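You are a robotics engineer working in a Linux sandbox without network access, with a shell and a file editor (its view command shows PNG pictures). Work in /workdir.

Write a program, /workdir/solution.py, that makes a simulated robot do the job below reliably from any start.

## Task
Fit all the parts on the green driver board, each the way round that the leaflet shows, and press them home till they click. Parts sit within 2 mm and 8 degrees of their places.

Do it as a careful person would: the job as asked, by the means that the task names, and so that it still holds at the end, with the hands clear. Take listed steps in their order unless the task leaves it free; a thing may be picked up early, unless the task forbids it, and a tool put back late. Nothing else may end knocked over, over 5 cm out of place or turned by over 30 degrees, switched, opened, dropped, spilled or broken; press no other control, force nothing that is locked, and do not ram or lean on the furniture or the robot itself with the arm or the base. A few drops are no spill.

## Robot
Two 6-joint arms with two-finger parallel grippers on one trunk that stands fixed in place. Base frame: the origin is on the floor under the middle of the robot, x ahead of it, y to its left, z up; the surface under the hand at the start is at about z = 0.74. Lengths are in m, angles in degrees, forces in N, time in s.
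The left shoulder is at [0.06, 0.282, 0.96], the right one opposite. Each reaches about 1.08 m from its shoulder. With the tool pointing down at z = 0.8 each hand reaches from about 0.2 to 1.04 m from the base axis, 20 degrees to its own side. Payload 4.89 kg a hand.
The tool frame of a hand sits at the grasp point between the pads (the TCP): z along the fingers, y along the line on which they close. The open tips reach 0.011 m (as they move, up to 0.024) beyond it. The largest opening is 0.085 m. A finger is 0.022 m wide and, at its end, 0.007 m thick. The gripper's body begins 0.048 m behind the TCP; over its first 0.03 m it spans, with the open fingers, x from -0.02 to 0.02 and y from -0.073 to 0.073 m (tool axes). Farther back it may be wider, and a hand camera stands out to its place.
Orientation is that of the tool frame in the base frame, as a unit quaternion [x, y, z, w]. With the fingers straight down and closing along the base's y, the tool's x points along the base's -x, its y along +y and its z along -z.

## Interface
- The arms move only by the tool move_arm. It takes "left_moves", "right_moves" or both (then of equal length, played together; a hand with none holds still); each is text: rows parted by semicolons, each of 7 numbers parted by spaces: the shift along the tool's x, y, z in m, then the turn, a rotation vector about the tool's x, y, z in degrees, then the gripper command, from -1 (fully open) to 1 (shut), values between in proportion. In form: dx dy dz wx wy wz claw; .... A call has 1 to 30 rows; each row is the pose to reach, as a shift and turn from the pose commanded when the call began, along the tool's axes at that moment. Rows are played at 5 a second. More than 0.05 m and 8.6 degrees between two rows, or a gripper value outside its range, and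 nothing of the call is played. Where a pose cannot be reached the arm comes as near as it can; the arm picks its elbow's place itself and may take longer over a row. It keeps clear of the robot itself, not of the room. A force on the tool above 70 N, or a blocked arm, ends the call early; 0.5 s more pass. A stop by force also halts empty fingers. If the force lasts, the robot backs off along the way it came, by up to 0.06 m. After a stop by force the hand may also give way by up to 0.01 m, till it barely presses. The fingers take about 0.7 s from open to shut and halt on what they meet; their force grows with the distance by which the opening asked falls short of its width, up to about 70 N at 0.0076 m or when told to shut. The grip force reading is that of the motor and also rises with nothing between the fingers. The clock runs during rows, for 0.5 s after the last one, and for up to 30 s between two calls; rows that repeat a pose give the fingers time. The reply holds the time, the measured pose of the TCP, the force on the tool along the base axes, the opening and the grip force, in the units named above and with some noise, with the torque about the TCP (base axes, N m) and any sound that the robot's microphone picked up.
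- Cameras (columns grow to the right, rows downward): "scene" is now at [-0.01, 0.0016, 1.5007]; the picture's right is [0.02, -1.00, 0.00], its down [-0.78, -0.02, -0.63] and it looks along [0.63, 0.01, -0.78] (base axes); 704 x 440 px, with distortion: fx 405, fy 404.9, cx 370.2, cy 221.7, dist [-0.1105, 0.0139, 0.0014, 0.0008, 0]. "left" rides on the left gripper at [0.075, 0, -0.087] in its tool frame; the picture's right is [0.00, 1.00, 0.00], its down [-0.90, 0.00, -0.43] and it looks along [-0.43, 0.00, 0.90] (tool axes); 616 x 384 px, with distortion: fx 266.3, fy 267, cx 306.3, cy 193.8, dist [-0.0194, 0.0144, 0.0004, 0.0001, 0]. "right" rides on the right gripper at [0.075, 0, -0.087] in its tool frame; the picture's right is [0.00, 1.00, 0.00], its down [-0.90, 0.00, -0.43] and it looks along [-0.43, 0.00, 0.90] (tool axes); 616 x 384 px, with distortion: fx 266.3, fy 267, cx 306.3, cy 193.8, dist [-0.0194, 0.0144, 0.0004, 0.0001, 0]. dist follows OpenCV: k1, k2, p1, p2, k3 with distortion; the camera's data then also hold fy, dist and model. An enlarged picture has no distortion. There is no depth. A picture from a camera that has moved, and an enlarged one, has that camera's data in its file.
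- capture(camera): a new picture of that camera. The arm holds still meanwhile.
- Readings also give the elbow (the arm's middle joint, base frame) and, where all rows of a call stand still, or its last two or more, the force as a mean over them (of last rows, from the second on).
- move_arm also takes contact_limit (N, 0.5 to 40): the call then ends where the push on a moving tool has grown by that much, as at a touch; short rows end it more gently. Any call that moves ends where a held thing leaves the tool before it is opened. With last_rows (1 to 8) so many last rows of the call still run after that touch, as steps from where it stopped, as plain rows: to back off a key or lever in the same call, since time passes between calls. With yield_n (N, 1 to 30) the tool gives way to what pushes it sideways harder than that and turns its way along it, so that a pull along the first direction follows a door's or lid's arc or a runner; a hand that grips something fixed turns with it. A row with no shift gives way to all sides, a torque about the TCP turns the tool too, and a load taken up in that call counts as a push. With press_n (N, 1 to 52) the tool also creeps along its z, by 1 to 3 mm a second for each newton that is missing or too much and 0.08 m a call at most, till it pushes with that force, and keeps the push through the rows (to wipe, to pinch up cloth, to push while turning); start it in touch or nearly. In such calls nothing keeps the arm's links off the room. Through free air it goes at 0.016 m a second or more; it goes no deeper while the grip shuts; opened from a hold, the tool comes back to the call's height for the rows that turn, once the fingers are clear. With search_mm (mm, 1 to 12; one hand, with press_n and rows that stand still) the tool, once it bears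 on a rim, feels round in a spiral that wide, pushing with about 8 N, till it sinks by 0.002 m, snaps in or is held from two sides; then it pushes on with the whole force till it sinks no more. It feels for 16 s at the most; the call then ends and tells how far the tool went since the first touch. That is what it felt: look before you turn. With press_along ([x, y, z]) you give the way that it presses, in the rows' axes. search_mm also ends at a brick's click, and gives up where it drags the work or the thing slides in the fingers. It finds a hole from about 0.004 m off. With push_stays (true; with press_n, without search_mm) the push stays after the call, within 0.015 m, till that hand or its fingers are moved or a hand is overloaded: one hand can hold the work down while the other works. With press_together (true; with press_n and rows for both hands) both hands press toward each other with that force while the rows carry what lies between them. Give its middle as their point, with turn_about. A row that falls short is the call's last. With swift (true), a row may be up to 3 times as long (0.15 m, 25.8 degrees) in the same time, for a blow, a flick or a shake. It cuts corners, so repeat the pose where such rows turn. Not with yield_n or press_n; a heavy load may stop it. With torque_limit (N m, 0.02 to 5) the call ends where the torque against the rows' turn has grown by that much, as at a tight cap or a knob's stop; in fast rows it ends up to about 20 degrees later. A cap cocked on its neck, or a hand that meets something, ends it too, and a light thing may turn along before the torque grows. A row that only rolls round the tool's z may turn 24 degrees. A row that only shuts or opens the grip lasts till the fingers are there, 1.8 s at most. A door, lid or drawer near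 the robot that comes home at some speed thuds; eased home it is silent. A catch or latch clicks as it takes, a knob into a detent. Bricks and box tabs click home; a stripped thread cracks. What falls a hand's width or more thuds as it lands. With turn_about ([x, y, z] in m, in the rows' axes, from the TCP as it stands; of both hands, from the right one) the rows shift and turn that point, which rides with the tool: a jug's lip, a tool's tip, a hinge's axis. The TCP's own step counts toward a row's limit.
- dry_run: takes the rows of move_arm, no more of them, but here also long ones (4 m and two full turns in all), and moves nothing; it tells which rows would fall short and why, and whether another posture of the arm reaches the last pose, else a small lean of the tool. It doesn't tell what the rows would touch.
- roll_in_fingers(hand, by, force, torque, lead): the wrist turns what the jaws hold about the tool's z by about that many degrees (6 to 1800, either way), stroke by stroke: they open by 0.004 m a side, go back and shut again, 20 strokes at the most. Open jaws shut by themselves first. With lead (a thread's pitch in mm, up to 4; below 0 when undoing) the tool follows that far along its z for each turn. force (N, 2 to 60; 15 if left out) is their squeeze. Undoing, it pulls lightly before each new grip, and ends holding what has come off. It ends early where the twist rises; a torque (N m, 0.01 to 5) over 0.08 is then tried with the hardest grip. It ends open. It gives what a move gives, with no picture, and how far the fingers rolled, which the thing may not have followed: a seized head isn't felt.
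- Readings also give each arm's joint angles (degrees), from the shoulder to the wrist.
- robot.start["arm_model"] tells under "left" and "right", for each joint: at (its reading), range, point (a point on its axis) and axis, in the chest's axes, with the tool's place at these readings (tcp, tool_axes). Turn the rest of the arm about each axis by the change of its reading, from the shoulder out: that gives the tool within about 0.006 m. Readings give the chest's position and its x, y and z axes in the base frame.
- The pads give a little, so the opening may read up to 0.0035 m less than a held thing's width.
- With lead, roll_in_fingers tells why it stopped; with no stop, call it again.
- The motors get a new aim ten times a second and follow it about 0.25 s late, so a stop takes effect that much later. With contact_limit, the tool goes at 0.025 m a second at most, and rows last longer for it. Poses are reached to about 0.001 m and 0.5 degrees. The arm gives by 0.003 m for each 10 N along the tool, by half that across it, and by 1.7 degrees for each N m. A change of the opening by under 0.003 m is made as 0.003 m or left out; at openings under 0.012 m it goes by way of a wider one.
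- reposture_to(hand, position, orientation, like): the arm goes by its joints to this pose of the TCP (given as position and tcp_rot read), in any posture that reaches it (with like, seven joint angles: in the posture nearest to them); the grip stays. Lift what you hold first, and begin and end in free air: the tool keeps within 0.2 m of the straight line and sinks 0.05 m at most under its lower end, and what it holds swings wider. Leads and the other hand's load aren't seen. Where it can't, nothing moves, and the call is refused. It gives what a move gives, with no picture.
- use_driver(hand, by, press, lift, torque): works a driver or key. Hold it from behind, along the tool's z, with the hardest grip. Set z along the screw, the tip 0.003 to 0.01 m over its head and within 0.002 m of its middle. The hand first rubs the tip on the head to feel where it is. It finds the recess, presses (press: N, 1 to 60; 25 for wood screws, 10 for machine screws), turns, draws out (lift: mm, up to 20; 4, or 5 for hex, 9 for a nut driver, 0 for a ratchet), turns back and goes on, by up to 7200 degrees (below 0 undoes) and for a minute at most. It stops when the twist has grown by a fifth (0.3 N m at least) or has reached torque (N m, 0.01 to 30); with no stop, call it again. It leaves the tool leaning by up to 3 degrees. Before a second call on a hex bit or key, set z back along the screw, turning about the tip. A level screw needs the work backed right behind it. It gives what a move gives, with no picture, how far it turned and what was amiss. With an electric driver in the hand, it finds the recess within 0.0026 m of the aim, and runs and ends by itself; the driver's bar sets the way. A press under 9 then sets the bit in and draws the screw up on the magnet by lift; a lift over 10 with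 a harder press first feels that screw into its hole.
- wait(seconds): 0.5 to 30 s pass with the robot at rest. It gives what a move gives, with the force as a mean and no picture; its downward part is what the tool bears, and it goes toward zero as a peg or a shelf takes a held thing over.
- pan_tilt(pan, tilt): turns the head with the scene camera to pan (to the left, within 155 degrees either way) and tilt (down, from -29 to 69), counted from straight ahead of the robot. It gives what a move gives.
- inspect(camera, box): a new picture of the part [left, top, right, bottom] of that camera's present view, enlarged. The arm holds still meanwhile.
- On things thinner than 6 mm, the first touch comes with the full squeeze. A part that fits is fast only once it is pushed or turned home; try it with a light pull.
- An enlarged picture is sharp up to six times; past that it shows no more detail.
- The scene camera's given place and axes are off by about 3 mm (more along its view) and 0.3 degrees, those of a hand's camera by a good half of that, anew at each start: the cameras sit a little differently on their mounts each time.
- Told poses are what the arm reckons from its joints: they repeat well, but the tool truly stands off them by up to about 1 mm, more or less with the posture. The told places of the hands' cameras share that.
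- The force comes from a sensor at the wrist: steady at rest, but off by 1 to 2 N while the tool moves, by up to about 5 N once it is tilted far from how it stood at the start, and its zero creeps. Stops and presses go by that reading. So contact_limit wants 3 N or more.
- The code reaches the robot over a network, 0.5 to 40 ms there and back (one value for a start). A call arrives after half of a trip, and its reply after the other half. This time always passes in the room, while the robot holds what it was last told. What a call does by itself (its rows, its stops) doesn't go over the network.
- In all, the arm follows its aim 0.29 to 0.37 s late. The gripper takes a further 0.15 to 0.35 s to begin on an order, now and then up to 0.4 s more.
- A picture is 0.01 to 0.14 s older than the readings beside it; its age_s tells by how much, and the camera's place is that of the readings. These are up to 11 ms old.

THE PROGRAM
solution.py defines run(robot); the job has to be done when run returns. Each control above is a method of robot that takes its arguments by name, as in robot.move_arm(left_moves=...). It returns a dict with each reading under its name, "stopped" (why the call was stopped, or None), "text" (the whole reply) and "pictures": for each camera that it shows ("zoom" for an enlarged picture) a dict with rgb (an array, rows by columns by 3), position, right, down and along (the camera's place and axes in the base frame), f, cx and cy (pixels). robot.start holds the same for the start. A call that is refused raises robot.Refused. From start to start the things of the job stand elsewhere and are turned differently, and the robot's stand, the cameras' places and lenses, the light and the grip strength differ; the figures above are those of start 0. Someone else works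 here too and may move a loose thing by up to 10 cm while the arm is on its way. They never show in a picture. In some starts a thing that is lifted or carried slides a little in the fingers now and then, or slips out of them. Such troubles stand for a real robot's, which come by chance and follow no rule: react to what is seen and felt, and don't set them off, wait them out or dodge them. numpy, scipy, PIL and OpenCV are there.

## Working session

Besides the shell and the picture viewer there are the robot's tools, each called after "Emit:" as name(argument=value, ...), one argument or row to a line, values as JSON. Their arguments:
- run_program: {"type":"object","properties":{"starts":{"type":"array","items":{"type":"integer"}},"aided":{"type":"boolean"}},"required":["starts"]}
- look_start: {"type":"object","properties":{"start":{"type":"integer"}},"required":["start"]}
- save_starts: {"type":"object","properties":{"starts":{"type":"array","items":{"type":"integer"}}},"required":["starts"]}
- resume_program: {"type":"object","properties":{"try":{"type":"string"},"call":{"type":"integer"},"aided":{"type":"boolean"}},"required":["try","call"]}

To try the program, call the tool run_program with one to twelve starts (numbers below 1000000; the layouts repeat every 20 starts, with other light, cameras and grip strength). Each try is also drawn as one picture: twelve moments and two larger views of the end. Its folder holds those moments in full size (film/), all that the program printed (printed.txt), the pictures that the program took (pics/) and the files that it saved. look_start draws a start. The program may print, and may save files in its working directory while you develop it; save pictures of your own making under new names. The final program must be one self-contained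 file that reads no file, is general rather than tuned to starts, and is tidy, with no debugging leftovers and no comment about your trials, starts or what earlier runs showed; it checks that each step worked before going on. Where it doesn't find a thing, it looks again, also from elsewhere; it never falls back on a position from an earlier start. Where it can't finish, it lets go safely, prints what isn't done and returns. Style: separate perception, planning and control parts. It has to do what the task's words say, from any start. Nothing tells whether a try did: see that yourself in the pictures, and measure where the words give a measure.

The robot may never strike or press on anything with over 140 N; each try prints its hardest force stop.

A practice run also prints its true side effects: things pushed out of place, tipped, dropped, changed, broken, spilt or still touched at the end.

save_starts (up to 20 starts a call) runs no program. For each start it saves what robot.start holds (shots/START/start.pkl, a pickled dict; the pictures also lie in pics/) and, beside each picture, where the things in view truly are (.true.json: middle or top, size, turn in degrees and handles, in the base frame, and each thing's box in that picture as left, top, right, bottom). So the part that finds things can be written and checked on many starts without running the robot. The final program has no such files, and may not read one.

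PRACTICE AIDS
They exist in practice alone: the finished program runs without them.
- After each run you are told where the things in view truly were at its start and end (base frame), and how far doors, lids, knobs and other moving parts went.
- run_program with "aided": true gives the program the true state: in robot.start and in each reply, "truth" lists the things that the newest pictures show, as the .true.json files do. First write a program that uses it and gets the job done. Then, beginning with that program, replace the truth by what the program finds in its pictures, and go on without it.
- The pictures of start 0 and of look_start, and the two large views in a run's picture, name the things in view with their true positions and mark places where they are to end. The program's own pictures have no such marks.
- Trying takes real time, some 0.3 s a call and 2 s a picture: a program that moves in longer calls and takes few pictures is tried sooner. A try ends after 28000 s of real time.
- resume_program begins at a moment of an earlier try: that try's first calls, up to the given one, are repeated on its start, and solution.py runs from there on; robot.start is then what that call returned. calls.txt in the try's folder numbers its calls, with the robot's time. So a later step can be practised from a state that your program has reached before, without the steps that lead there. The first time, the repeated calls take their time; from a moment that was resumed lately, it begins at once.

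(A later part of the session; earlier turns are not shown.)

View /workdir/tmp/scene0.png

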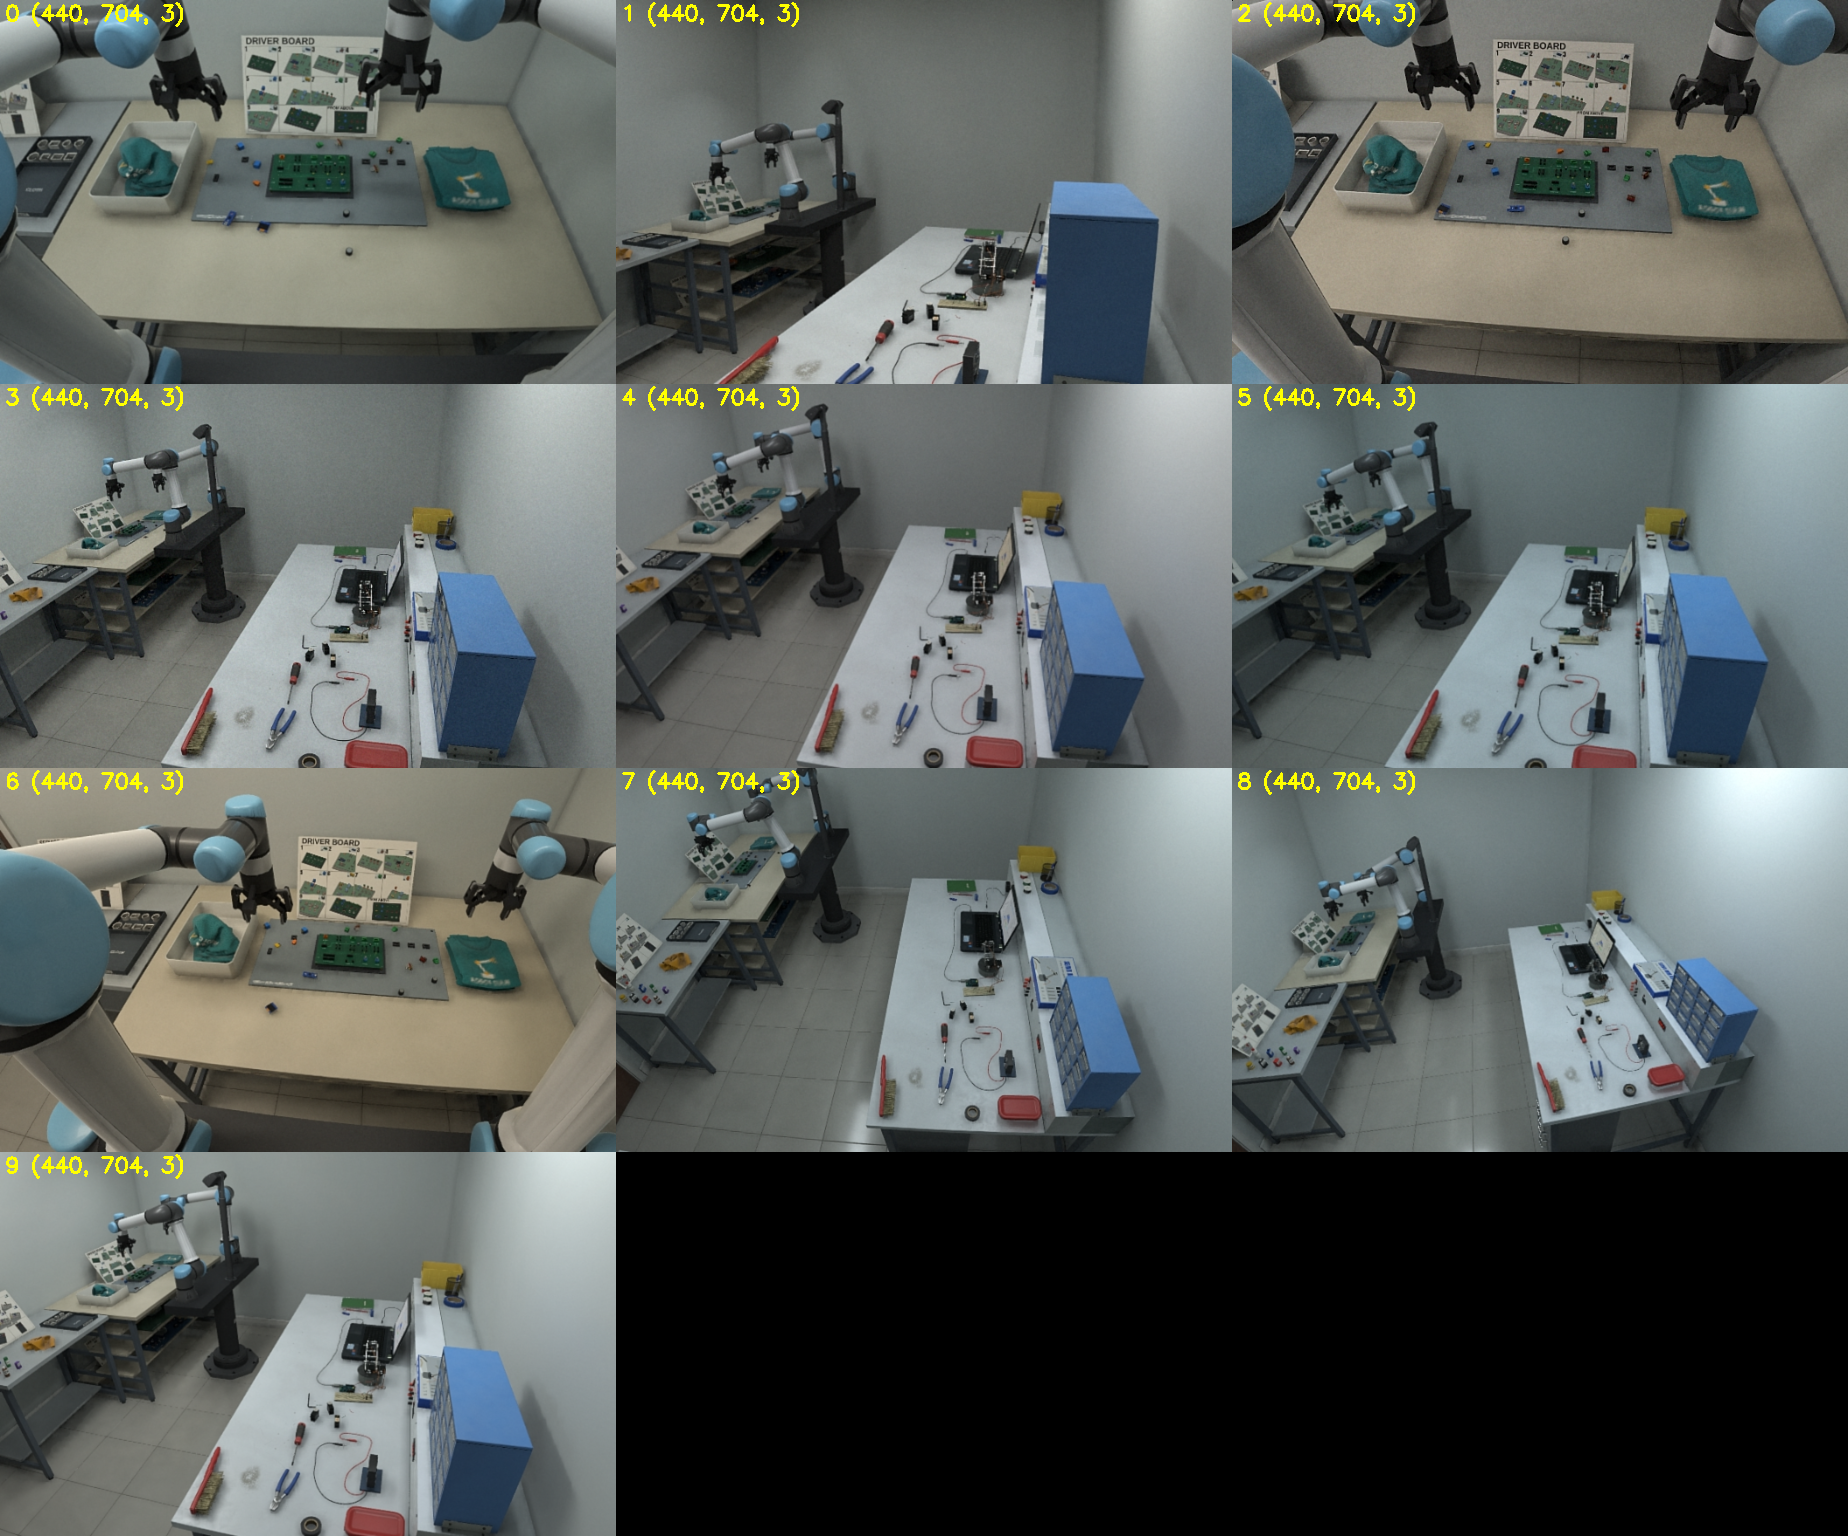

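View /workdir/tmp/left0.png

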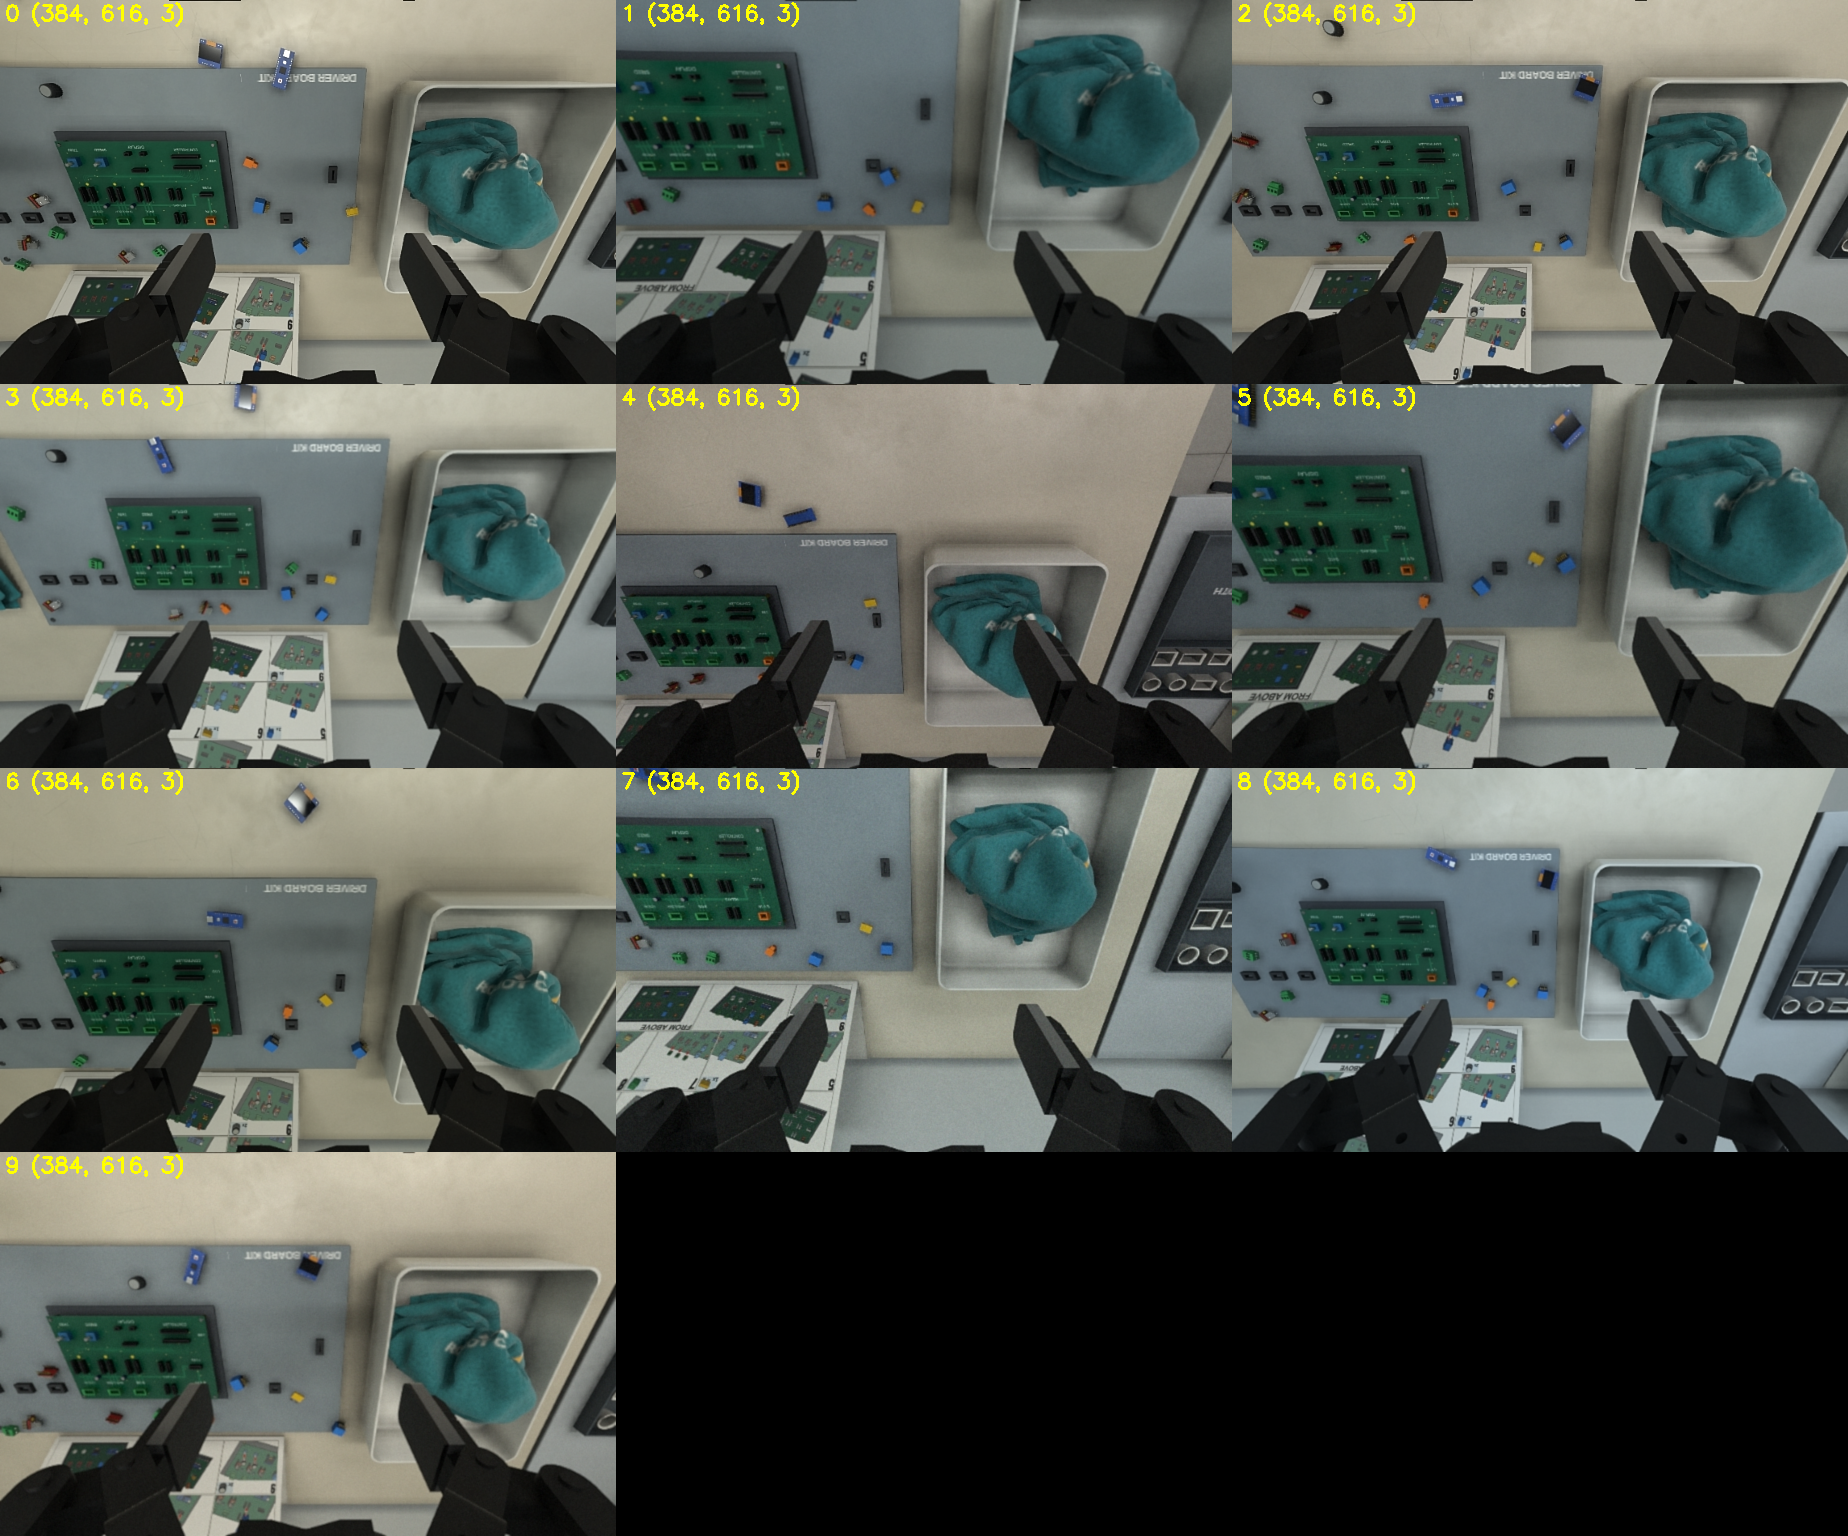

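```bash
cd /workdir && python3 -c "
import json,collections
T=collections.defaultdict(list)
for s in range(20):
    seen={}
    for c in ['scene','left','right']:
        for t in json.load(open(f'shots/{s}/pics/000_{c}.true.json'))['things']:
            seen[(t['name'],tuple(t.get('centre',t.get('top',[]))))]=t
    for t in seen.values(): T[t['name']].append((s,t))
for n,l in T.items():
    if 'shirt' in n: continue
    print(n,len(l),l[0][1].get('size'),set(k for _,t in l for k in t))
    print('  '+' | '.join(f\"{s}: {t['centre'][0]:.3f} {t['centre'][1]:.3f} {t['centre'][2]:.3f} y{t.get('yaw',0):.0f} t{t.get('tilt')}\" for s,t in l))
"
```

```text
controller module 19 [0.045, 0.018, 0.014] {'name', 'size', 'tilt', 'yaw', 'centre', 'box', 'foot_top_z'}
  0: 0.502 0.258 0.755 y-17 t0 | 2: 0.593 0.151 0.755 y-85 t0 | 3: 0.521 0.087 0.755 y15 t0 | 4: 0.576 0.179 0.746 y-76 t176 | 5: 0.529 -0.047 0.755 y153 t0 | 6: 0.600 0.124 0.755 y84 t0 | 7: 0.531 0.085 0.755 y-101 t0 | 8: 0.564 0.233 0.755 y-115 t0 | 9: 0.626 0.058 0.755 y155 t0 | 10: 0.622 0.099 0.755 y123 t0 | 11: 0.595 0.138 0.755 y-116 t0 | 12: 0.485 0.246 0.755 y-71 t0 | 13: 0.495 0.006 0.753 y-2 t29 | 14: 0.487 -0.052 0.755 y3 t0 | 15: 0.534 0.115 0.755 y33 t0 | 16: 0.627 0.123 0.755 y31 t0 | 17: 0.501 0.156 0.755 y30 t0 | 18: 0.486 0.203 0.755 y-81 t0 | 19: 0.446 0.192 0.754 y12 t28
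red driver module 59 [0.016, 0.021, 0.022] {'name', 'size', 'tilt', 'yaw', 'centre', 'box', 'foot_top_z'}
  0: 0.685 -0.128 0.755 y110 t106 | 0: 0.794 -0.024 0.755 y119 t106 | 0: 0.766 -0.179 0.755 y72 t106 | 1: 0.737 -0.080 0.755 y-48 t106 | 1: 0.781 -0.050 0.755 y-94 t106 | 1: 0.656 -0.166 0.755 y85 t106 | 2: 0.653 -0.154 0.755 y-21 t106 | 2: 0.845 -0.089 0.755 y6 t106 | 2: 0.742 -0.200 0.755 y47 t106 | 3: 0.790 0.050 0.755 y-166 t106 | 3: 0.776 0.111 0.755 y60 t106 | 3: 0.769 -0.171 0.755 y121 t106 | 4: 0.873 -0.064 0.755 y15 t106 | 4: 0.895 -0.120 0.755 y25 t106 | 4: 0.749 -0.287 0.755 y-114 t106 | 5: 0.788 -0.090 0.755 y-24 t106 | 5: 0.598 -0.175 0.755 y15 t106 | 5: 0.687 -0.247 0.755 y-73 t106 | 6: 0.665 -0.191 0.755 y100 t106 | 6: 0.836 -0.017 0.755 y-150 t106 | 6: 0.704 -0.241 0.755 y-45 t106 | 7: 0.635 -0.084 0.755 y75 t106 | 7: 0.761 -0.039 0.755 y93 t106 | 7: 0.762 -0.171 0.755 y146 t106 | 8: 0.695 -0.055 0.759 y-90 t0 | 8: 0.857 -0.161 0.755 y118 t106 | 9: 0.789 -0.202 0.755 y-3 t106 | 9: 0.882 -0.127 0.755 y-19 t106 | 9: 0.888 -0.270 0.755 y70 t106 | 10: 0.753 -0.248 0.755 y-79 t106 | 10: 0.793 -0.198 0.755 y-176 t106 | 10: 0.712 -0.283 0.755 y-178 t106 | 11: 0.647 -0.161 0.755 y147 t106 | 11: 0.835 -0.044 0.755 y-111 t106 | 11: 0.859 -0.192 0.755 y-95 t106 | 12: 0.633 -0.052 0.755 y4 t106 | 12: 0.590 -0.070 0.755 y-7 t106 | 12: 0.595 -0.159 0.759 y-90 t0 | 13: 0.774 -0.111 0.755 y106 t106 | 13: 0.594 -0.203 0.755 y-92 t106 | 13: 0.801 -0.248 0.755 y138 t106 | 14: 0.730 -0.033 0.755 y109 t106 | 14: 0.595 -0.157 0.759 y0 t0 | 14: 0.633 -0.225 0.755 y-29 t106 | 15: 0.791 -0.090 0.755 y102 t106 | 15: 0.691 -0.155 0.755 y-1 t106 | 15: 0.623 -0.275 0.755 y57 t106 | 16: 0.644 -0.214 0.755 y-130 t106 | 16: 0.722 -0.263 0.755 y-156 t106 | 16: 0.861 -0.320 0.755 y-31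 t106 | 17: 0.540 -0.219 0.755 y114 t106 | 17: 0.749 -0.038 0.755 y46 t106 | 17: 0.618 -0.332 0.755 y-94 t106 | 18: 0.638 -0.173 0.755 y23 t106 | 18: 0.739 -0.174 0.755 y54 t106 | 18: 0.549 -0.273 0.755 y126 t106 | 19: 0.724 0.040 0.755 y82 t106 | 19: 0.595 -0.157 0.759 y0 t0 | 19: 0.666 -0.183 0.755 y95 t106
display module 16 [0.028, 0.028, 0.012] {'name', 'size', 'tilt', 'yaw', 'centre', 'box', 'foot_top_z'}
  0: 0.484 0.167 0.746 y-105 t0 | 2: 0.578 0.343 0.754 y-109 t0 | 3: 0.450 0.213 0.746 y169 t0 | 4: 0.543 0.120 0.746 y-15 t0 | 5: 0.556 0.289 0.754 y-46 t0 | 6: 0.471 0.222 0.746 y-134 t0 | 8: 0.595 0.397 0.754 y-15 t0 | 9: 0.626 0.211 0.754 y-113 t0 | 10: 0.586 0.239 0.749 y37 t23 | 11: 0.539 0.168 0.749 y17 t23 | 12: 0.456 0.324 0.753 y-67 t28 | 13: 0.498 0.292 0.753 y-34 t28 | 14: 0.459 0.339 0.754 y155 t0 | 15: 0.575 0.319 0.750 y-144 t19 | 16: 0.561 0.266 0.749 y-50 t23 | 19: 0.405 0.110 0.746 y-168 t0
blue relay 40 [0.016, 0.019, 0.024] {'name', 'size', 'tilt', 'yaw', 'centre', 'box', 'foot_top_z'}
  0: 0.696 0.218 0.756 y76 t90 | 0: 0.770 0.280 0.756 y128 t90 | 1: 0.774 0.231 0.756 y178 t90 | 1: 0.733 0.329 0.756 y115 t90 | 2: 0.729 0.231 0.756 y24 t90 | 2: 0.829 0.324 0.756 y-147 t90 | 3: 0.744 0.263 0.756 y97 t90 | 3: 0.791 0.326 0.756 y53 t90 | 4: 0.809 0.152 0.756 y136 t90 | 4: 0.828 0.233 0.756 y-118 t90 | 5: 0.746 0.176 0.756 y-55 t90 | 5: 0.709 0.292 0.756 y-146 t90 | 6: 0.802 0.174 0.756 y139 t90 | 6: 0.815 0.317 0.756 y92 t90 | 7: 0.796 0.249 0.756 y-26 t90 | 7: 0.776 0.373 0.756 y-5 t90 | 8: 0.801 0.278 0.756 y59 t90 | 8: 0.801 0.391 0.756 y172 t90 | 9: 0.806 0.100 0.756 y112 t90 | 9: 0.900 0.265 0.756 y85 t90 | 10: 0.896 -0.086 0.756 y-91 t90 | 10: 0.712 0.212 0.756 y0 t90 | 11: 0.754 0.231 0.756 y-30 t90 | 11: 0.784 0.326 0.756 y-57 t90 | 12: 0.627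 0.275 0.756 y-94 t90 | 12: 0.692 0.382 0.756 y-153 t90 | 13: 0.773 0.139 0.756 y56 t90 | 13: 0.742 0.295 0.756 y-123 t90 | 14: 0.740 0.033 0.756 y-117 t90 | 14: 0.742 0.287 0.756 y-91 t90 | 15: 0.659 0.217 0.756 y18 t90 | 15: 0.718 0.244 0.756 y-151 t90 | 16: 0.821 0.117 0.756 y74 t90 | 16: 0.661 0.206 0.756 y18 t90 | 17: 0.722 0.166 0.756 y50 t90 | 17: 0.589 0.275 0.751 y90 t110 | 18: 0.634 0.206 0.756 y50 t90 | 18: 0.720 0.287 0.756 y-11 t90 | 19: 0.744 0.272 0.756 y25 t90 | 19: 0.715 0.310 0.756 y68 t90
yellow blade fuse 20 [0.019, 0.005, 0.019] {'name', 'size', 'tilt', 'yaw', 'centre', 'box', 'foot_top_z'}
  0: 0.705 0.360 0.750 y103 t87 | 1: 0.786 0.369 0.750 y-21 t87 | 2: 0.846 0.278 0.750 y-12 t87 | 3: 0.718 0.338 0.750 y76 t87 | 4: 0.714 0.270 0.750 y-80 t87 | 5: 0.709 0.253 0.750 y-120 t87 | 6: 0.727 0.255 0.750 y-139 t87 | 7: 0.742 0.339 0.750 y-113 t87 | 8: 0.786 0.334 0.750 y-48 t87 | 9: 0.841 0.190 0.750 y-126 t87 | 10: 0.776 0.256 0.750 y-99 t87 | 11: 0.718 0.316 0.750 y-83 t87 | 12: 0.546 0.422 0.747 y94 t89 | 13: 0.721 0.245 0.750 y-79 t87 | 14: 0.717 0.345 0.750 y10 t87 | 15: 0.651 0.322 0.747 y83 t86 | 16: 0.794 0.229 0.750 y46 t87 | 17: 0.686 0.231 0.750 y-151 t87 | 18: 0.732 0.252 0.750 y-107 t87 | 19: 0.595 0.305 0.750 y-45 t87
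green terminal plug 59 [0.015, 0.012, 0.02] {'name', 'size', 'tilt', 'yaw', 'centre', 'box', 'foot_top_z'}
  0: 0.749 -0.125 0.754 y-36 t90 | 0: 0.786 0.034 0.754 y-151 t90 | 0: 0.816 -0.214 0.754 y-129 t90 | 1: 0.661 -0.098 0.754 y143 t90 | 1: 0.764 0.006 0.754 y-122 t90 | 1: 0.788 -0.128 0.754 y-143 t90 | 2: 0.727 -0.146 0.754 y66 t90 | 2: 0.825 -0.034 0.754 y-149 t90 | 2: 0.839 -0.221 0.754 y-124 t90 | 3: 0.697 0.271 0.754 y45 t90 | 3: 0.689 -0.063 0.754 y-18 t90 | 3: 0.604 -0.160 0.754 y-122 t90 | 4: 0.863 -0.199 0.754 y-171 t90 | 4: 0.779 -0.220 0.754 y-45 t90 | 5: 0.759 -0.165 0.754 y59 t90 | 5: 0.713 -0.175 0.754 y66 t90 | 5: 0.598 -0.268 0.754 y-15 t90 | 6: 0.827 0.019 0.754 y-107 t90 | 6: 0.844 -0.152 0.754 y40 t90 | 6: 0.701 -0.284 0.754 y109 t90 | 7: 0.790 0.072 0.754 y69 t90 | 7: 0.792 0.015 0.754 y-93 t90 | 7: 0.799 -0.154 0.754 y-117 t90 | 8: 0.812 -0.106 0.754 y96 t90 | 8: 0.820 0.084 0.754 y79 t90 | 8: 0.726 -0.137 0.754 y161 t90 | 9: 0.875 -0.045 0.754 y-37 t90 | 9: 0.721 -0.261 0.754 y-31 t90 | 9: 0.907 -0.320 0.754 y166 t90 | 10: 0.893 -0.252 0.754 y41 t90 | 10: 0.898 0.026 0.754 y-76 t90 | 10: 0.797 -0.317 0.754 y45 t90 | 11: 0.840 -0.119 0.754 y-57 t90 | 11: 0.787 -0.096 0.754 y171 t90 | 11: 0.761 -0.183 0.754 y33 t90 | 12: 0.735 -0.078 0.754 y-88 t90 | 12: 0.738 -0.114 0.754 y127 t90 | 12: 0.576 -0.117 0.754 y55 t90 | 13: 0.741 -0.171 0.754 y16 t90 | 13: 0.799 -0.209 0.754 y-28 t90 | 13: 0.761 -0.264 0.754 y-136 t90 | 14: 0.629 -0.123 0.754 y-173 t90 | 14: 0.724 -0.115 0.754 y-36 t90 | 14: 0.752 -0.164 0.754 y59 t90 | 15: 0.657 -0.153 0.754 y-164 t90 | 15: 0.600 -0.162 0.754 y152 t90 | 15: 0.614 -0.230 0.754 y16 t90 | 16: 0.810 0.057 0.754 y90 t90 | 16: 0.847 -0.198 0.754 y168 t90 | 16: 0.797 -0.287 0.754 y-55 t90 | 17: 0.695 -0.228 0.754 y-155 t90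 | 17: 0.582 -0.245 0.754 y6 t90 | 17: 0.703 -0.326 0.754 y150 t90 | 18: 0.698 -0.168 0.754 y-49 t90 | 18: 0.734 -0.210 0.754 y30 t90 | 18: 0.635 -0.219 0.754 y36 t90 | 19: 0.724 0.210 0.754 y25 t90 | 19: 0.633 -0.121 0.754 y146 t90 | 19: 0.711 -0.232 0.754 y92 t90
orange terminal plug 19 [0.01, 0.012, 0.02] {'name', 'size', 'tilt', 'yaw', 'centre', 'box', 'foot_top_z'}
  0: 0.626 0.207 0.753 y66 t90 | 1: 0.789 0.295 0.753 y40 t90 | 2: 0.828 0.048 0.753 y-68 t90 | 3: 0.777 0.145 0.753 y-145 t90 | 4: 0.867 0.058 0.753 y-83 t90 | 5: 0.770 0.094 0.753 y-16 t90 | 6: 0.745 0.199 0.753 y-15 t90 | 7: 0.777 0.176 0.753 y138 t90 | 8: 0.834 0.288 0.753 y-16 t90 | 10: 0.708 0.135 0.753 y-174 t90 | 11: 0.804 0.272 0.753 y-159 t90 | 12: 0.739 0.320 0.753 y-35 t90 | 13: 0.594 0.184 0.753 y-49 t90 | 14: 0.738 0.081 0.753 y-115 t90 | 15: 0.783 0.123 0.753 y80 t90 | 16: 0.718 0.160 0.753 y-171 t90 | 17: 0.741 0.107 0.753 y-125 t90 | 18: 0.738 0.057 0.753 y71 t90 | 19: 0.639 -0.089 0.753 y180 t90
black knob 36 [0.017, 0.017, 0.015] {'name', 'size', 'tilt', 'yaw', 'centre', 'box', 'foot_top_z'}
  0: 0.527 -0.044 0.755 y-117 t0 | 0: 0.419 -0.050 0.747 y174 t0 | 2: 0.590 -0.022 0.755 y-115 t0 | 2: 0.507 0.016 0.747 y-164 t0 | 3: 0.522 -0.063 0.755 y-172 t0 | 3: 0.393 0.023 0.747 y-2 t0 | 4: 0.654 0.022 0.755 y-71 t0 | 4: 0.648 -0.264 0.755 y6 t0 | 5: 0.560 -0.140 0.755 y-32 t0 | 6: 0.561 -0.159 0.755 y21 t0 | 6: 0.617 -0.267 0.755 y-170 t0 | 7: 0.528 -0.035 0.755 y123 t0 | 7: 0.451 -0.162 0.748 y-105 t90 | 8: 0.602 0.032 0.755 y42 t0 | 8: 0.609 -0.111 0.755 y-166 t0 | 9: 0.647 -0.024 0.755 y148 t0 | 9: 0.607 -0.292 0.755 y139 t0 | 10: 0.645 -0.104 0.755 y1 t0 | 10: 0.541 -0.024 0.747 y-123 t0 | 11: 0.577 0.051 0.755 y91 t0 | 11: 0.551 -0.228 0.755 y13 t0 | 12: 0.407 0.132 0.748 y-83 t90 | 12: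 0.484 -0.181 0.755 y-25 t0 | 13: 0.546 -0.182 0.755 y-57 t0 | 13: 0.545 -0.276 0.755 y-62 t0 | 14: 0.451 0.034 0.755 y-14 t0 | 14: 0.441 -0.136 0.747 y43 t0 | 15: 0.559 -0.198 0.755 y28 t0 | 15: 0.509 -0.238 0.755 y180 t0 | 16: 0.849 -0.132 0.755 y160 t0 | 16: 0.513 -0.200 0.747 y-78 t0 | 17: 0.488 -0.230 0.755 y107 t0 | 17: 0.476 -0.314 0.755 y-10 t0 | 18: 0.506 -0.040 0.755 y-87 t0 | 19: 0.526 -0.088 0.755 y-175 t0 | 19: 0.409 -0.143 0.747 y10 t0
white basket 7 [0.3, 0.23, 0.08] {'name', 'size', 'tilt', 'yaw', 'centre', 'box', 'foot_top_z'}
  0: 0.665 0.520 0.780 y0 t0 | 1: 0.665 0.570 0.780 y0 t0 | 4: 0.765 0.470 0.780 y0 t0 | 5: 0.665 0.470 0.780 y0 t0 | 7: 0.665 0.570 0.780 y0 t0 | 9: 0.765 0.420 0.780 y0 t0 | 16: 0.715 0.420 0.780 y0 t0
green driver board 12 [0.24, 0.16, 0.038] {'name', 'size', 'tilt', 'yaw', 'centre', 'box', 'foot_top_z'}
  1: 0.660 0.105 0.767 y-90 t0 | 2: 0.710 0.055 0.767 y-90 t0 | 4: 0.760 0.005 0.767 y-90 t0 | 8: 0.710 0.105 0.767 y-90 t0 | 9: 0.760 -0.045 0.767 y-90 t0 | 10: 0.760 -0.045 0.767 y-90 t0 | 11: 0.710 0.055 0.767 y-90 t0 | 14: 0.610 0.055 0.767 y-90 t0 | 15: 0.660 0.005 0.767 y-90 t0 | 17: 0.610 -0.045 0.767 y-90 t0 | 18: 0.610 0.005 0.767 y-90 t0 | 19: 0.610 0.055 0.767 y-90 t0
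grey work board 3 [0.62, 0.32, 0.015] {'name', 'size', 'tilt', 'yaw', 'centre', 'box', 'foot_top_z'}
  1: 0.660 0.105 0.747 y-90 t0 | 10: 0.760 -0.045 0.747 y-90 t0 | 18: 0.610 0.005 0.747 y-90 t0
```

```bash
cd /workdir && mkdir -p dev && cat > dev/base0.py <<'EOF'
import numpy as np, cv2, json, pickle, time
from scipy.spatial.transform import Rotation as Rot

def Rz(a): return Rot.from_euler('z',a,degrees=True).as_matrix()
def Ry(a): return Rot.from_euler('y',a,degrees=True).as_matrix()
def Rx(a): return Rot.from_euler('x',a,degrees=True).as_matrix()
DOWN=np.diag([-1.,1.,-1.])
class Arm:
    def __init__(s,robot,side):
        s.r=robot; s.side=side; s.claw=-1.; s.take(robot.start); s.sync()
    def take(s,rep):
        s.rep=rep
        s.p=np.array(rep[s.side+'_position']); s.R=Rot.from_quat(rep[s.side+'_tcp_rot']).as_matrix()
        s.f=np.array(rep[s.side+'_wrist_force']); s.gap=rep[s.side+'_finger_gap']; s.q=rep[s.side+'_joint angles']
    def sync(s): s.cp=s.p.copy(); s.cR=s.R.copy()
    def go(s,p=None,R=None,claw=None,step=0.04,astep=7.5,hold=0,**kw):
        p=s.cp if p is None else np.array(p,float); R=s.cR if R is None else R
        if claw is not None: s.claw=claw
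        while True:
            d=s.cR.T@(p-s.cp); w=Rot.from_matrix(s.cR.T@R).as_rotvec(degrees=True)
            n=max(1,int(np.ceil(max(np.linalg.norm(d)/step,np.linalg.norm(w)/astep))))
            m=min(n,30-hold)
            fr=[(i+1)/n for i in range(m)]+[m/n]*hold
            rows='; '.join(' '.join('%.5f'%v for v in [*(d*t),*(w*t),s.claw]) for t in fr)
            rep=s.r.move_arm(**{s.side+'_moves':rows},**kw); s.take(rep)
            if rep['stopped']:
                print('STOP',rep['stopped']); s.sync(); return rep
            s.cp=s.cp+s.cR@d*(m/n); s.cR=s.cR@Rot.from_rotvec(w*m/n,degrees=True).as_matrix()
            if m==n: return rep
def save(name,pic):
    cv2.imwrite(name+'.png',pic['rgb'][:,:,::-1])
    json.dump({k:(v.tolist() if hasattr(v,'tolist') else v) for k,v in pic.items() if k!='rgb'},open(name+'.json','w'))
EOF
cat > dev/e1.py <<'EOF'
def run(robot):
    L=Arm(robot,'left'); R=Arm(robot,'right')
    print(robot.start.keys()); print(json.dumps(robot.start.get('truth'))[:6000])
    rep=R.go([0.45,-0.4,1.05]); print(rep['text']); print(rep.keys(), rep['pictures'].keys())
    rep=robot.inspect(camera='scene',box=[270,30,450,160]); print(rep['text']); print({k:(v.shape if k=='rgb' else v) for k,v in rep['pictures']['zoom'].items()})
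    # leaflet
    L.go([0.70,0.05,0.98],DOWN)
    L.go([0.70,0.05,0.98],Ry(-20)@DOWN)
    rep=robot.capture(camera='left'); print(rep['text'])
    L.go([0.66,0.05,0.93],Ry(25.5)@DOWN)
    rep=robot.capture(camera='left'); print(json.dumps(rep.get('truth'))[:6000])
    for b in ([150,50,350,180],[300,50,500,180],[150,150,350,280],[300,150,500,280]):
        rep=robot.inspect(camera='left',box=b); print({k:(v.shape if k=='rgb' else v) for k,v in rep['pictures']['zoom'].items()})
EOF
cat dev/base0.py dev/e1.py > solution.py
```

```text
(no output)
```

Emit:
run_program(
  starts=[0],
  aided=true,
)

```text
start 0: the program ran to its end; ended at 8 s after 11 calls; force stops 0; side effects: none; picture: runs/003_start0/film.png
truly, at the start (base frame, m): controller module middle [0.502, 0.258, 0.755], turned -17.0 degrees; red driver module middle [0.685, -0.128, 0.755], turned 110.0 degrees; red driver module middle [0.794, -0.024, 0.755], turned 119.0 degrees; red driver module middle [0.766, -0.179, 0.755], turned 72.0 degrees; display module middle [0.484, 0.167, 0.746], turned -105.0 degrees; blue relay middle [0.696, 0.218, 0.756], turned 76.0 degrees; blue relay middle [0.77, 0.28, 0.756], turned 128.0 degrees; yellow blade fuse middle [0.705, 0.36, 0.75], turned 103.0 degrees; green terminal plug middle [0.749, -0.125, 0.754], turned -36.0 degrees; green terminal plug middle [0.786, 0.034, 0.754], turned -151.0 degrees; green terminal plug middle [0.816, -0.214, 0.754], turned -129.0 degrees; orange terminal plug middle [0.626, 0.207, 0.753], turned 66.0 degrees; black knob middle [0.527, -0.044, 0.755], turned -117.0 degrees; black knob middle [0.419, -0.05, 0.747], turned 174.0 degrees; teal t-shirt middle [0.655, 0.529, 0.779], its own corners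 (two of the hem, then the upper outer ends) [[0.65, 0.449, 0.746], [0.632, 0.524, 0.745], [0.753, 0.546, 0.745], [0.582, 0.468, 0.747]], the middle of its top edge [0.708, 0.621, 0.746], 17% lying open; white basket middle [0.665, 0.52, 0.78], turned 0.0 degrees
truly, at the end (base frame, m): controller module middle [0.502, 0.258, 0.755], turned -17.0 degrees; red driver module middle [0.685, -0.128, 0.755], turned 110.0 degrees; red driver module middle [0.794, -0.024, 0.755], turned 119.0 degrees; red driver module middle [0.766, -0.179, 0.755], turned 72.0 degrees; display module middle [0.484, 0.167, 0.746], turned -105.0 degrees; blue relay middle [0.696, 0.218, 0.756], turned 76.0 degrees; blue relay middle [0.77, 0.28, 0.756], turned 128.0 degrees; yellow blade fuse middle [0.705, 0.36, 0.75], turned 103.0 degrees; green terminal plug middle [0.749, -0.125, 0.754], turned -36.0 degrees; green terminal plug middle [0.786, 0.034, 0.754], turned -151.0 degrees; green terminal plug middle [0.816, -0.214, 0.754], turned -129.0 degrees; orange terminal plug middle [0.626, 0.207, 0.753], turned 66.0 degrees; black knob middle [0.527, -0.044, 0.755], turned -117.0 degrees; black knob middle [0.419, -0.05, 0.747], turned 174.0 degrees; green driver board middle [0.66, 0.055, 0.767], turned -90.0 degrees; grey work board middle [0.66, 0.055, 0.747], turned -90.0 degrees
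8, 0.764]}, {"name": "blue relay", "centre": [0.77, 0.28, 0.756], "size": [0.016, 0.019, 0.024], "yaw": 128.0, "tilt": 90, "foot_top_z": [0.748, 0.764]}, {"name": "yellow blade fuse", "centre": [0.705, 0.36, 0.75], "size": [0.019, 0.005, 0.019], "yaw": 103.0, "tilt": 87, "foot_top_z": [0.747, 0.753]}, {"name": "green terminal plug", "centre": [0.749, -0.125, 0.754], "size": [0.015, 0.012, 0.02], "yaw": -36.0, "tilt": 90, "foot_top_z": [0.748, 0.76]}, {"name": "green terminal plug", "centre": [0.786, 0.034, 0.754], "size": [0.015, 0.012, 0.02], "yaw": -151.0, "tilt": 90, "foot_top_z": [0.748, 0.76]}, {"name": "green terminal plug", "centre": [0.816, -0.214, 0.754], "size": [0.015, 0.012, 0.02], "yaw": -129.0, "tilt": 90, "foot_top_z": [0.748, 0.76]}, {"name": "orange terminal plug", "centre": [0.626, 0.207, 0.753], "size": [0.01, 0.012, 0.02], "yaw": 66.0, "tilt": 90, "foot_top_z": [0.748, 0.758]}, {"name": "black knob", "centre": [0.527, -0.044, 0.755], "size": [0.017, 0.017, 0.015], "yaw": -117.0, "tilt": 0, "foot_top_z": [0.748, 0.763]}, {"name": "black knob", "centre": [0.419, -0.05, 0.747], "size": [0.017, 0.017, 0.015], "yaw": 174.0, "tilt": 0, "foot_top_z": [0.74, 0.755]}, {"name": "green driver board", "centre": [0.66, 0.055, 0.767], "size": [0.24, 0.16, 0.038], "yaw": -90.0, "tilt": 0, "foot_top_z": [0.748, 0.785]}, {"name": "grey work board", "centre": [0.66, 0.055, 0.747], "size": [0.62, 0.32, 0.015], "yaw": -90.0, "tilt": 0, "foot_top_z": [0.74, 0.755]}]
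{'position': array([0.6294, 0.0492, 1.0403]), 'right': array([-6.e-04,  1.e+00,  3.e-03]), 'down': array([1.e+00, 6.e-04, 6.e-04]), 'along': array([ 6.e-04,  3.e-03, -1.e+00]), 'f': 784.4, 'cx': 475.1, 'cy': 425.6, 'age_s': 0.036, 'rgb': (385, 616, 3)}
{'position': array([0.6294, 0.0492, 1.0402]), 'right': array([-6.e-04,  1.e+00,  3.e-03]), 'down': array([1.e+00, 6.e-04, 5.e-04]), 'along': array([ 5.e-04,  3.e-03, -1.e+00]), 'f': 784.8, 'cx': 29.9, 'cy': 425.6, 'age_s': 0.022, 'rgb': (385, 616, 3)}
{'position': array([0.6294, 0.0493, 1.0402]), 'right': array([-6.e-04,  1.e+00,  3.e-03]), 'down': array([1.e+00, 6.e-04, 4.e-04]), 'along': array([ 4.e-04,  3.e-03, -1.e+00]), 'f': 786.3, 'cx': 475.2, 'cy': 129.8, 'age_s': 0.042, 'rgb': (385, 616, 3)}
{'position': array([0.6293, 0.0493, 1.0403]), 'right': array([-6.e-04,  1.e+00,  3.e-03]), 'down': array([1.e+00, 5.e-04, 5.e-04]), 'along': array([ 5.e-04,  3.e-03, -1.e+00]), 'f': 785.8, 'cx': 29.7, 'cy': 129.9, 'age_s': 0.015, 'rgb': (385, 616, 3)}
```

```bash
cd /workdir; ls -R runs/003_start0; cat runs/003_start0/calls.txt; cut -c1-400 runs/003_start0/printed.txt | head -80
```

```text
runs/003_start0:
calls.txt
film
film.png
pics
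printed.txt
solution.py

runs/003_start0/film:
00_0s.png
01_0s.png
02_0s.png
03_6s.png
04_6s.png
05_6s.png
06_6s.png
07_6s.png
08_6s.png
09_8s.png
10_8s.png
11_8s.png

runs/003_start0/pics:
000_left.json
000_left.png
000_right.json
000_right.png
000_scene.json
000_scene.png
002_zoom.json
002_zoom.png
006_left.json
006_left.png
008_left.json
008_left.png
009_zoom.json
009_zoom.png
010_zoom.json
010_zoom.png
011_zoom.json
011_zoom.png
012_zoom.json
012_zoom.png
1 2.3 s move_arm
2 2.3 s inspect
3 4.5 s move_arm
4 5.8 s move_arm
5 5.8 s capture
6 7.9 s move_arm
7 7.9 s capture
8 7.9 s inspect
9 7.9 s inspect
10 8.0 s inspect
11 8.0 s inspect
dict_keys(['stopped', 'text', 'time_s', 'left_position', 'left_tcp_rot', 'left_wrist_force', 'left_wrist_torque', 'left_finger_gap', 'left_gripper_force', 'left_joint angles', 'left_elbow', 'right_position', 'right_tcp_rot', 'right_wrist_force', 'right_wrist_torque', 'right_finger_gap', 'right_gripper_force', 'right_joint angles', 'right_elbow', 'chest position', 'chest axes', 'head pan, tilt', 't
[{"name": "controller module", "centre": [0.502, 0.258, 0.755], "size": [0.045, 0.018, 0.014], "yaw": -17.0, "tilt": 0, "foot_top_z": [0.748, 0.762]}, {"name": "red driver module", "centre": [0.685, -0.128, 0.755], "size": [0.016, 0.021, 0.022], "yaw": 110.0, "tilt": 106, "foot_top_z": [0.745, 0.766]}, {"name": "red driver module", "centre": [0.794, -0.024, 0.755], "size": [0.016, 0.021, 0.022], "
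time_s: 2.3
left_position: [0.5727, 0.2878, 1.037]
left_tcp_rot: [0.0, 1.0, 0.0, 0.001]
left_wrist_force: [0.2, 0.4, -0.5]
left_wrist_torque: [-0.06, 0.02, 0.0]
left_finger_gap: 0.0851
left_gripper_force: 0.0
left_joint angles: [-0.2, 4.6, 0.0, 100.9, 105.6, 90.0, -0.2]
left_elbow: [0.0941, 0.4128, 1.3838]
right_position: [0.449, -0.3998, 1.0504]
right_tcp_rot: [0.0, 1.0, 0.003, 0.001]
right_wrist_force: [0.4, -0.1, 0.1]
right_wrist_torque: [0.01, 0.06, -0.01]
right_finger_gap: 0.0851
right_gripper_force: 0.1
right_joint angles: [-17.3, -16.3, 0.0, 117.4, 101.2, 89.7, -17.3]
right_elbow: [-0.052, -0.3781, 1.3682]
right joints allow a turn about the tool's z of: [190.0, -150.0]
chest position: [-0.0, 0.0001, 0.9599]
chest axes: [[1.0, -0.0001, 0.0], [0.0001, 1.0, 0.0], [0.0, 0.0, 1.0]]
head pan, tilt: [1.3, 51.1]
dict_keys(['stopped', 'text', 'time_s', 'left_position', 'left_tcp_rot', 'left_wrist_force', 'left_wrist_torque', 'left_finger_gap', 'left_gripper_force', 'left_joint angles', 'left_elbow', 'right_position', 'right_tcp_rot', 'right_wrist_force', 'right_wrist_torque', 'right_finger_gap', 'right_gripper_force', 'right_joint angles', 'right_elbow', "right joints allow a turn about the tool's z of", '
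3.23 times; it has an f, cx and cy of its own
{'position': array([-0.0101,  0.0016,  1.5007]), 'right': array([ 0.0219, -0.9998,  0.    ]), 'down': array([-0.7776, -0.017 , -0.6286]), 'along': array([ 0.6284,  0.0138, -0.7778]), 'f': 1307.0, 'cx': 386.8, 'cy': 641.3, 'age_s': 0.018, 'rgb': (442, 704, 3)}
taken
[{"name": "controller module", "centre": [0.502, 0.258, 0.755], "size": [0.045, 0.018, 0.014], "yaw": -17.0, "tilt": 0, "foot_top_z": [0.748, 0.762]}, {"name": "red driver module", "centre": [0.685, -0.128, 0.755], "size": [0.016, 0.021, 0.022], "yaw": 110.0, "tilt": 106, "foot_top_z": [0.745, 0.766]}, {"name": "red driver module", "centre": [0.794, -0.024, 0.755], "size": [0.016, 0.021, 0.022], "
{'position': array([0.6294, 0.0492, 1.0403]), 'right': array([-6.e-04,  1.e+00,  3.e-03]), 'down': array([1.e+00, 6.e-04, 6.e-04]), 'along': array([ 6.e-04,  3.e-03, -1.e+00]), 'f': 784.4, 'cx': 475.1, 'cy': 425.6, 'age_s': 0.036, 'rgb': (385, 616, 3)}
{'position': array([0.6294, 0.0492, 1.0402]), 'right': array([-6.e-04,  1.e+00,  3.e-03]), 'down': array([1.e+00, 6.e-04, 5.e-04]), 'along': array([ 5.e-04,  3.e-03, -1.e+00]), 'f': 784.8, 'cx': 29.9, 'cy': 425.6, 'age_s': 0.022, 'rgb': (385, 616, 3)}
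{'position': array([0.6294, 0.0493, 1.0402]), 'right': array([-6.e-04,  1.e+00,  3.e-03]), 'down': array([1.e+00, 6.e-04, 4.e-04]), 'along': array([ 4.e-04,  3.e-03, -1.e+00]), 'f': 786.3, 'cx': 475.2, 'cy': 129.8, 'age_s': 0.042, 'rgb': (385, 616, 3)}
{'position': array([0.6293, 0.0493, 1.0403]), 'right': array([-6.e-04,  1.e+00,  3.e-03]), 'down': array([1.e+00, 5.e-04, 5.e-04]), 'along': array([ 5.e-04,  3.e-03, -1.e+00]), 'f': 785.8, 'cx': 29.7, 'cy': 129.9, 'age_s': 0.015, 'rgb': (385, 616, 3)}
```

View /workdir/runs/003_start0/film.png

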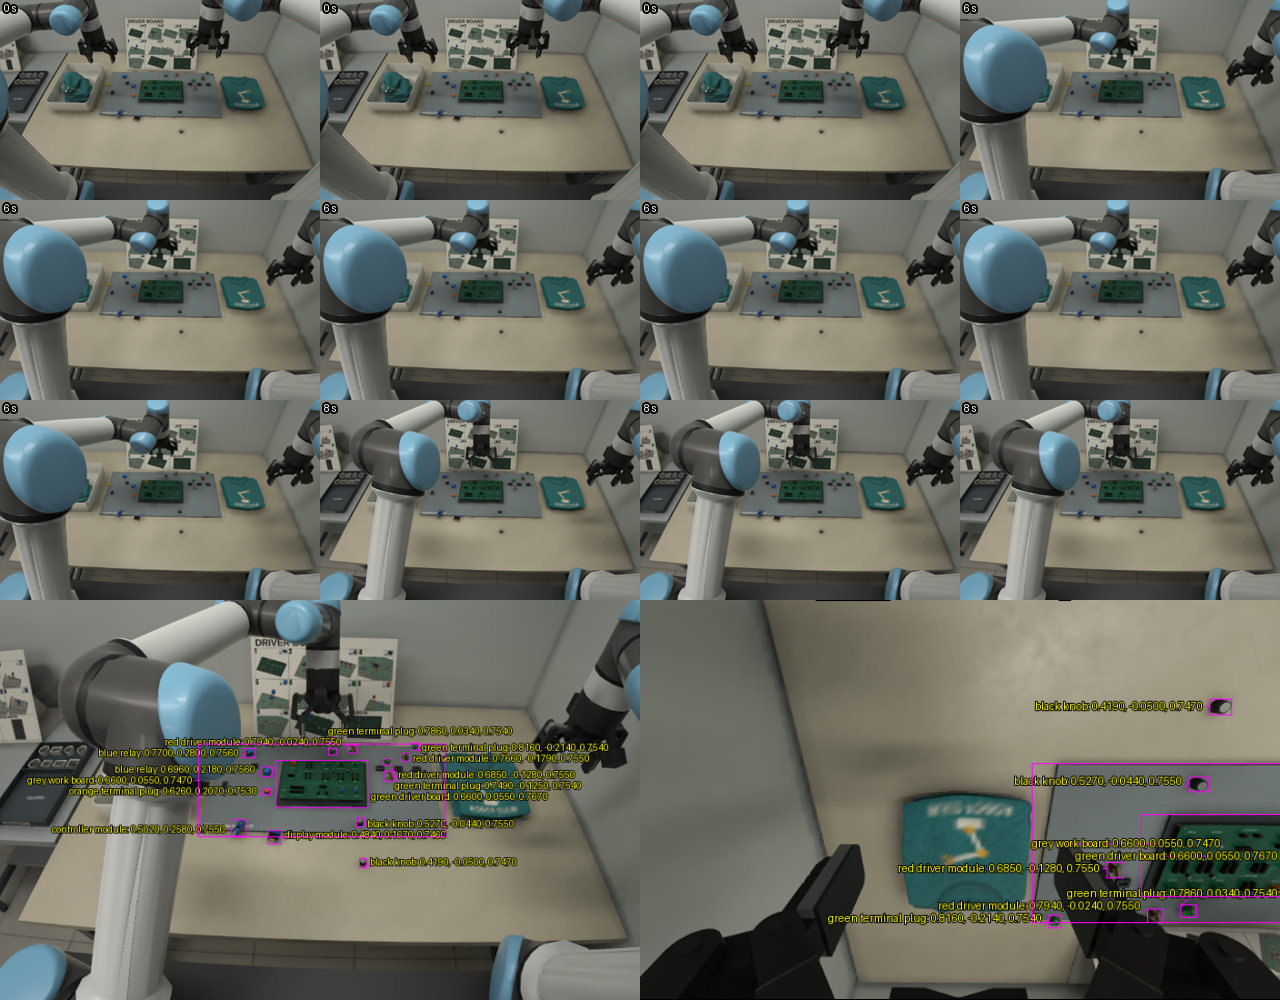

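```bash
cd /workdir && python3 -c "
import cv2,numpy as np
r=lambda n:cv2.imread('runs/003_start0/pics/'+n+'.png')[:384,:616]
a=np.vstack([np.hstack([r('006_left'),r('008_left')]),np.hstack([r('009_zoom'),r('010_zoom')]),np.hstack([r('011_zoom'),r('012_zoom')])])
cv2.imwrite('tmp/a.png',a)
cv2.imwrite('tmp/b.png',cv2.resize(cv2.imread('runs/003_start0/pics/002_zoom.png'),None,fx=2,fy=2,interpolation=cv2.INTER_CUBIC))"
```

```text
(no output)
```

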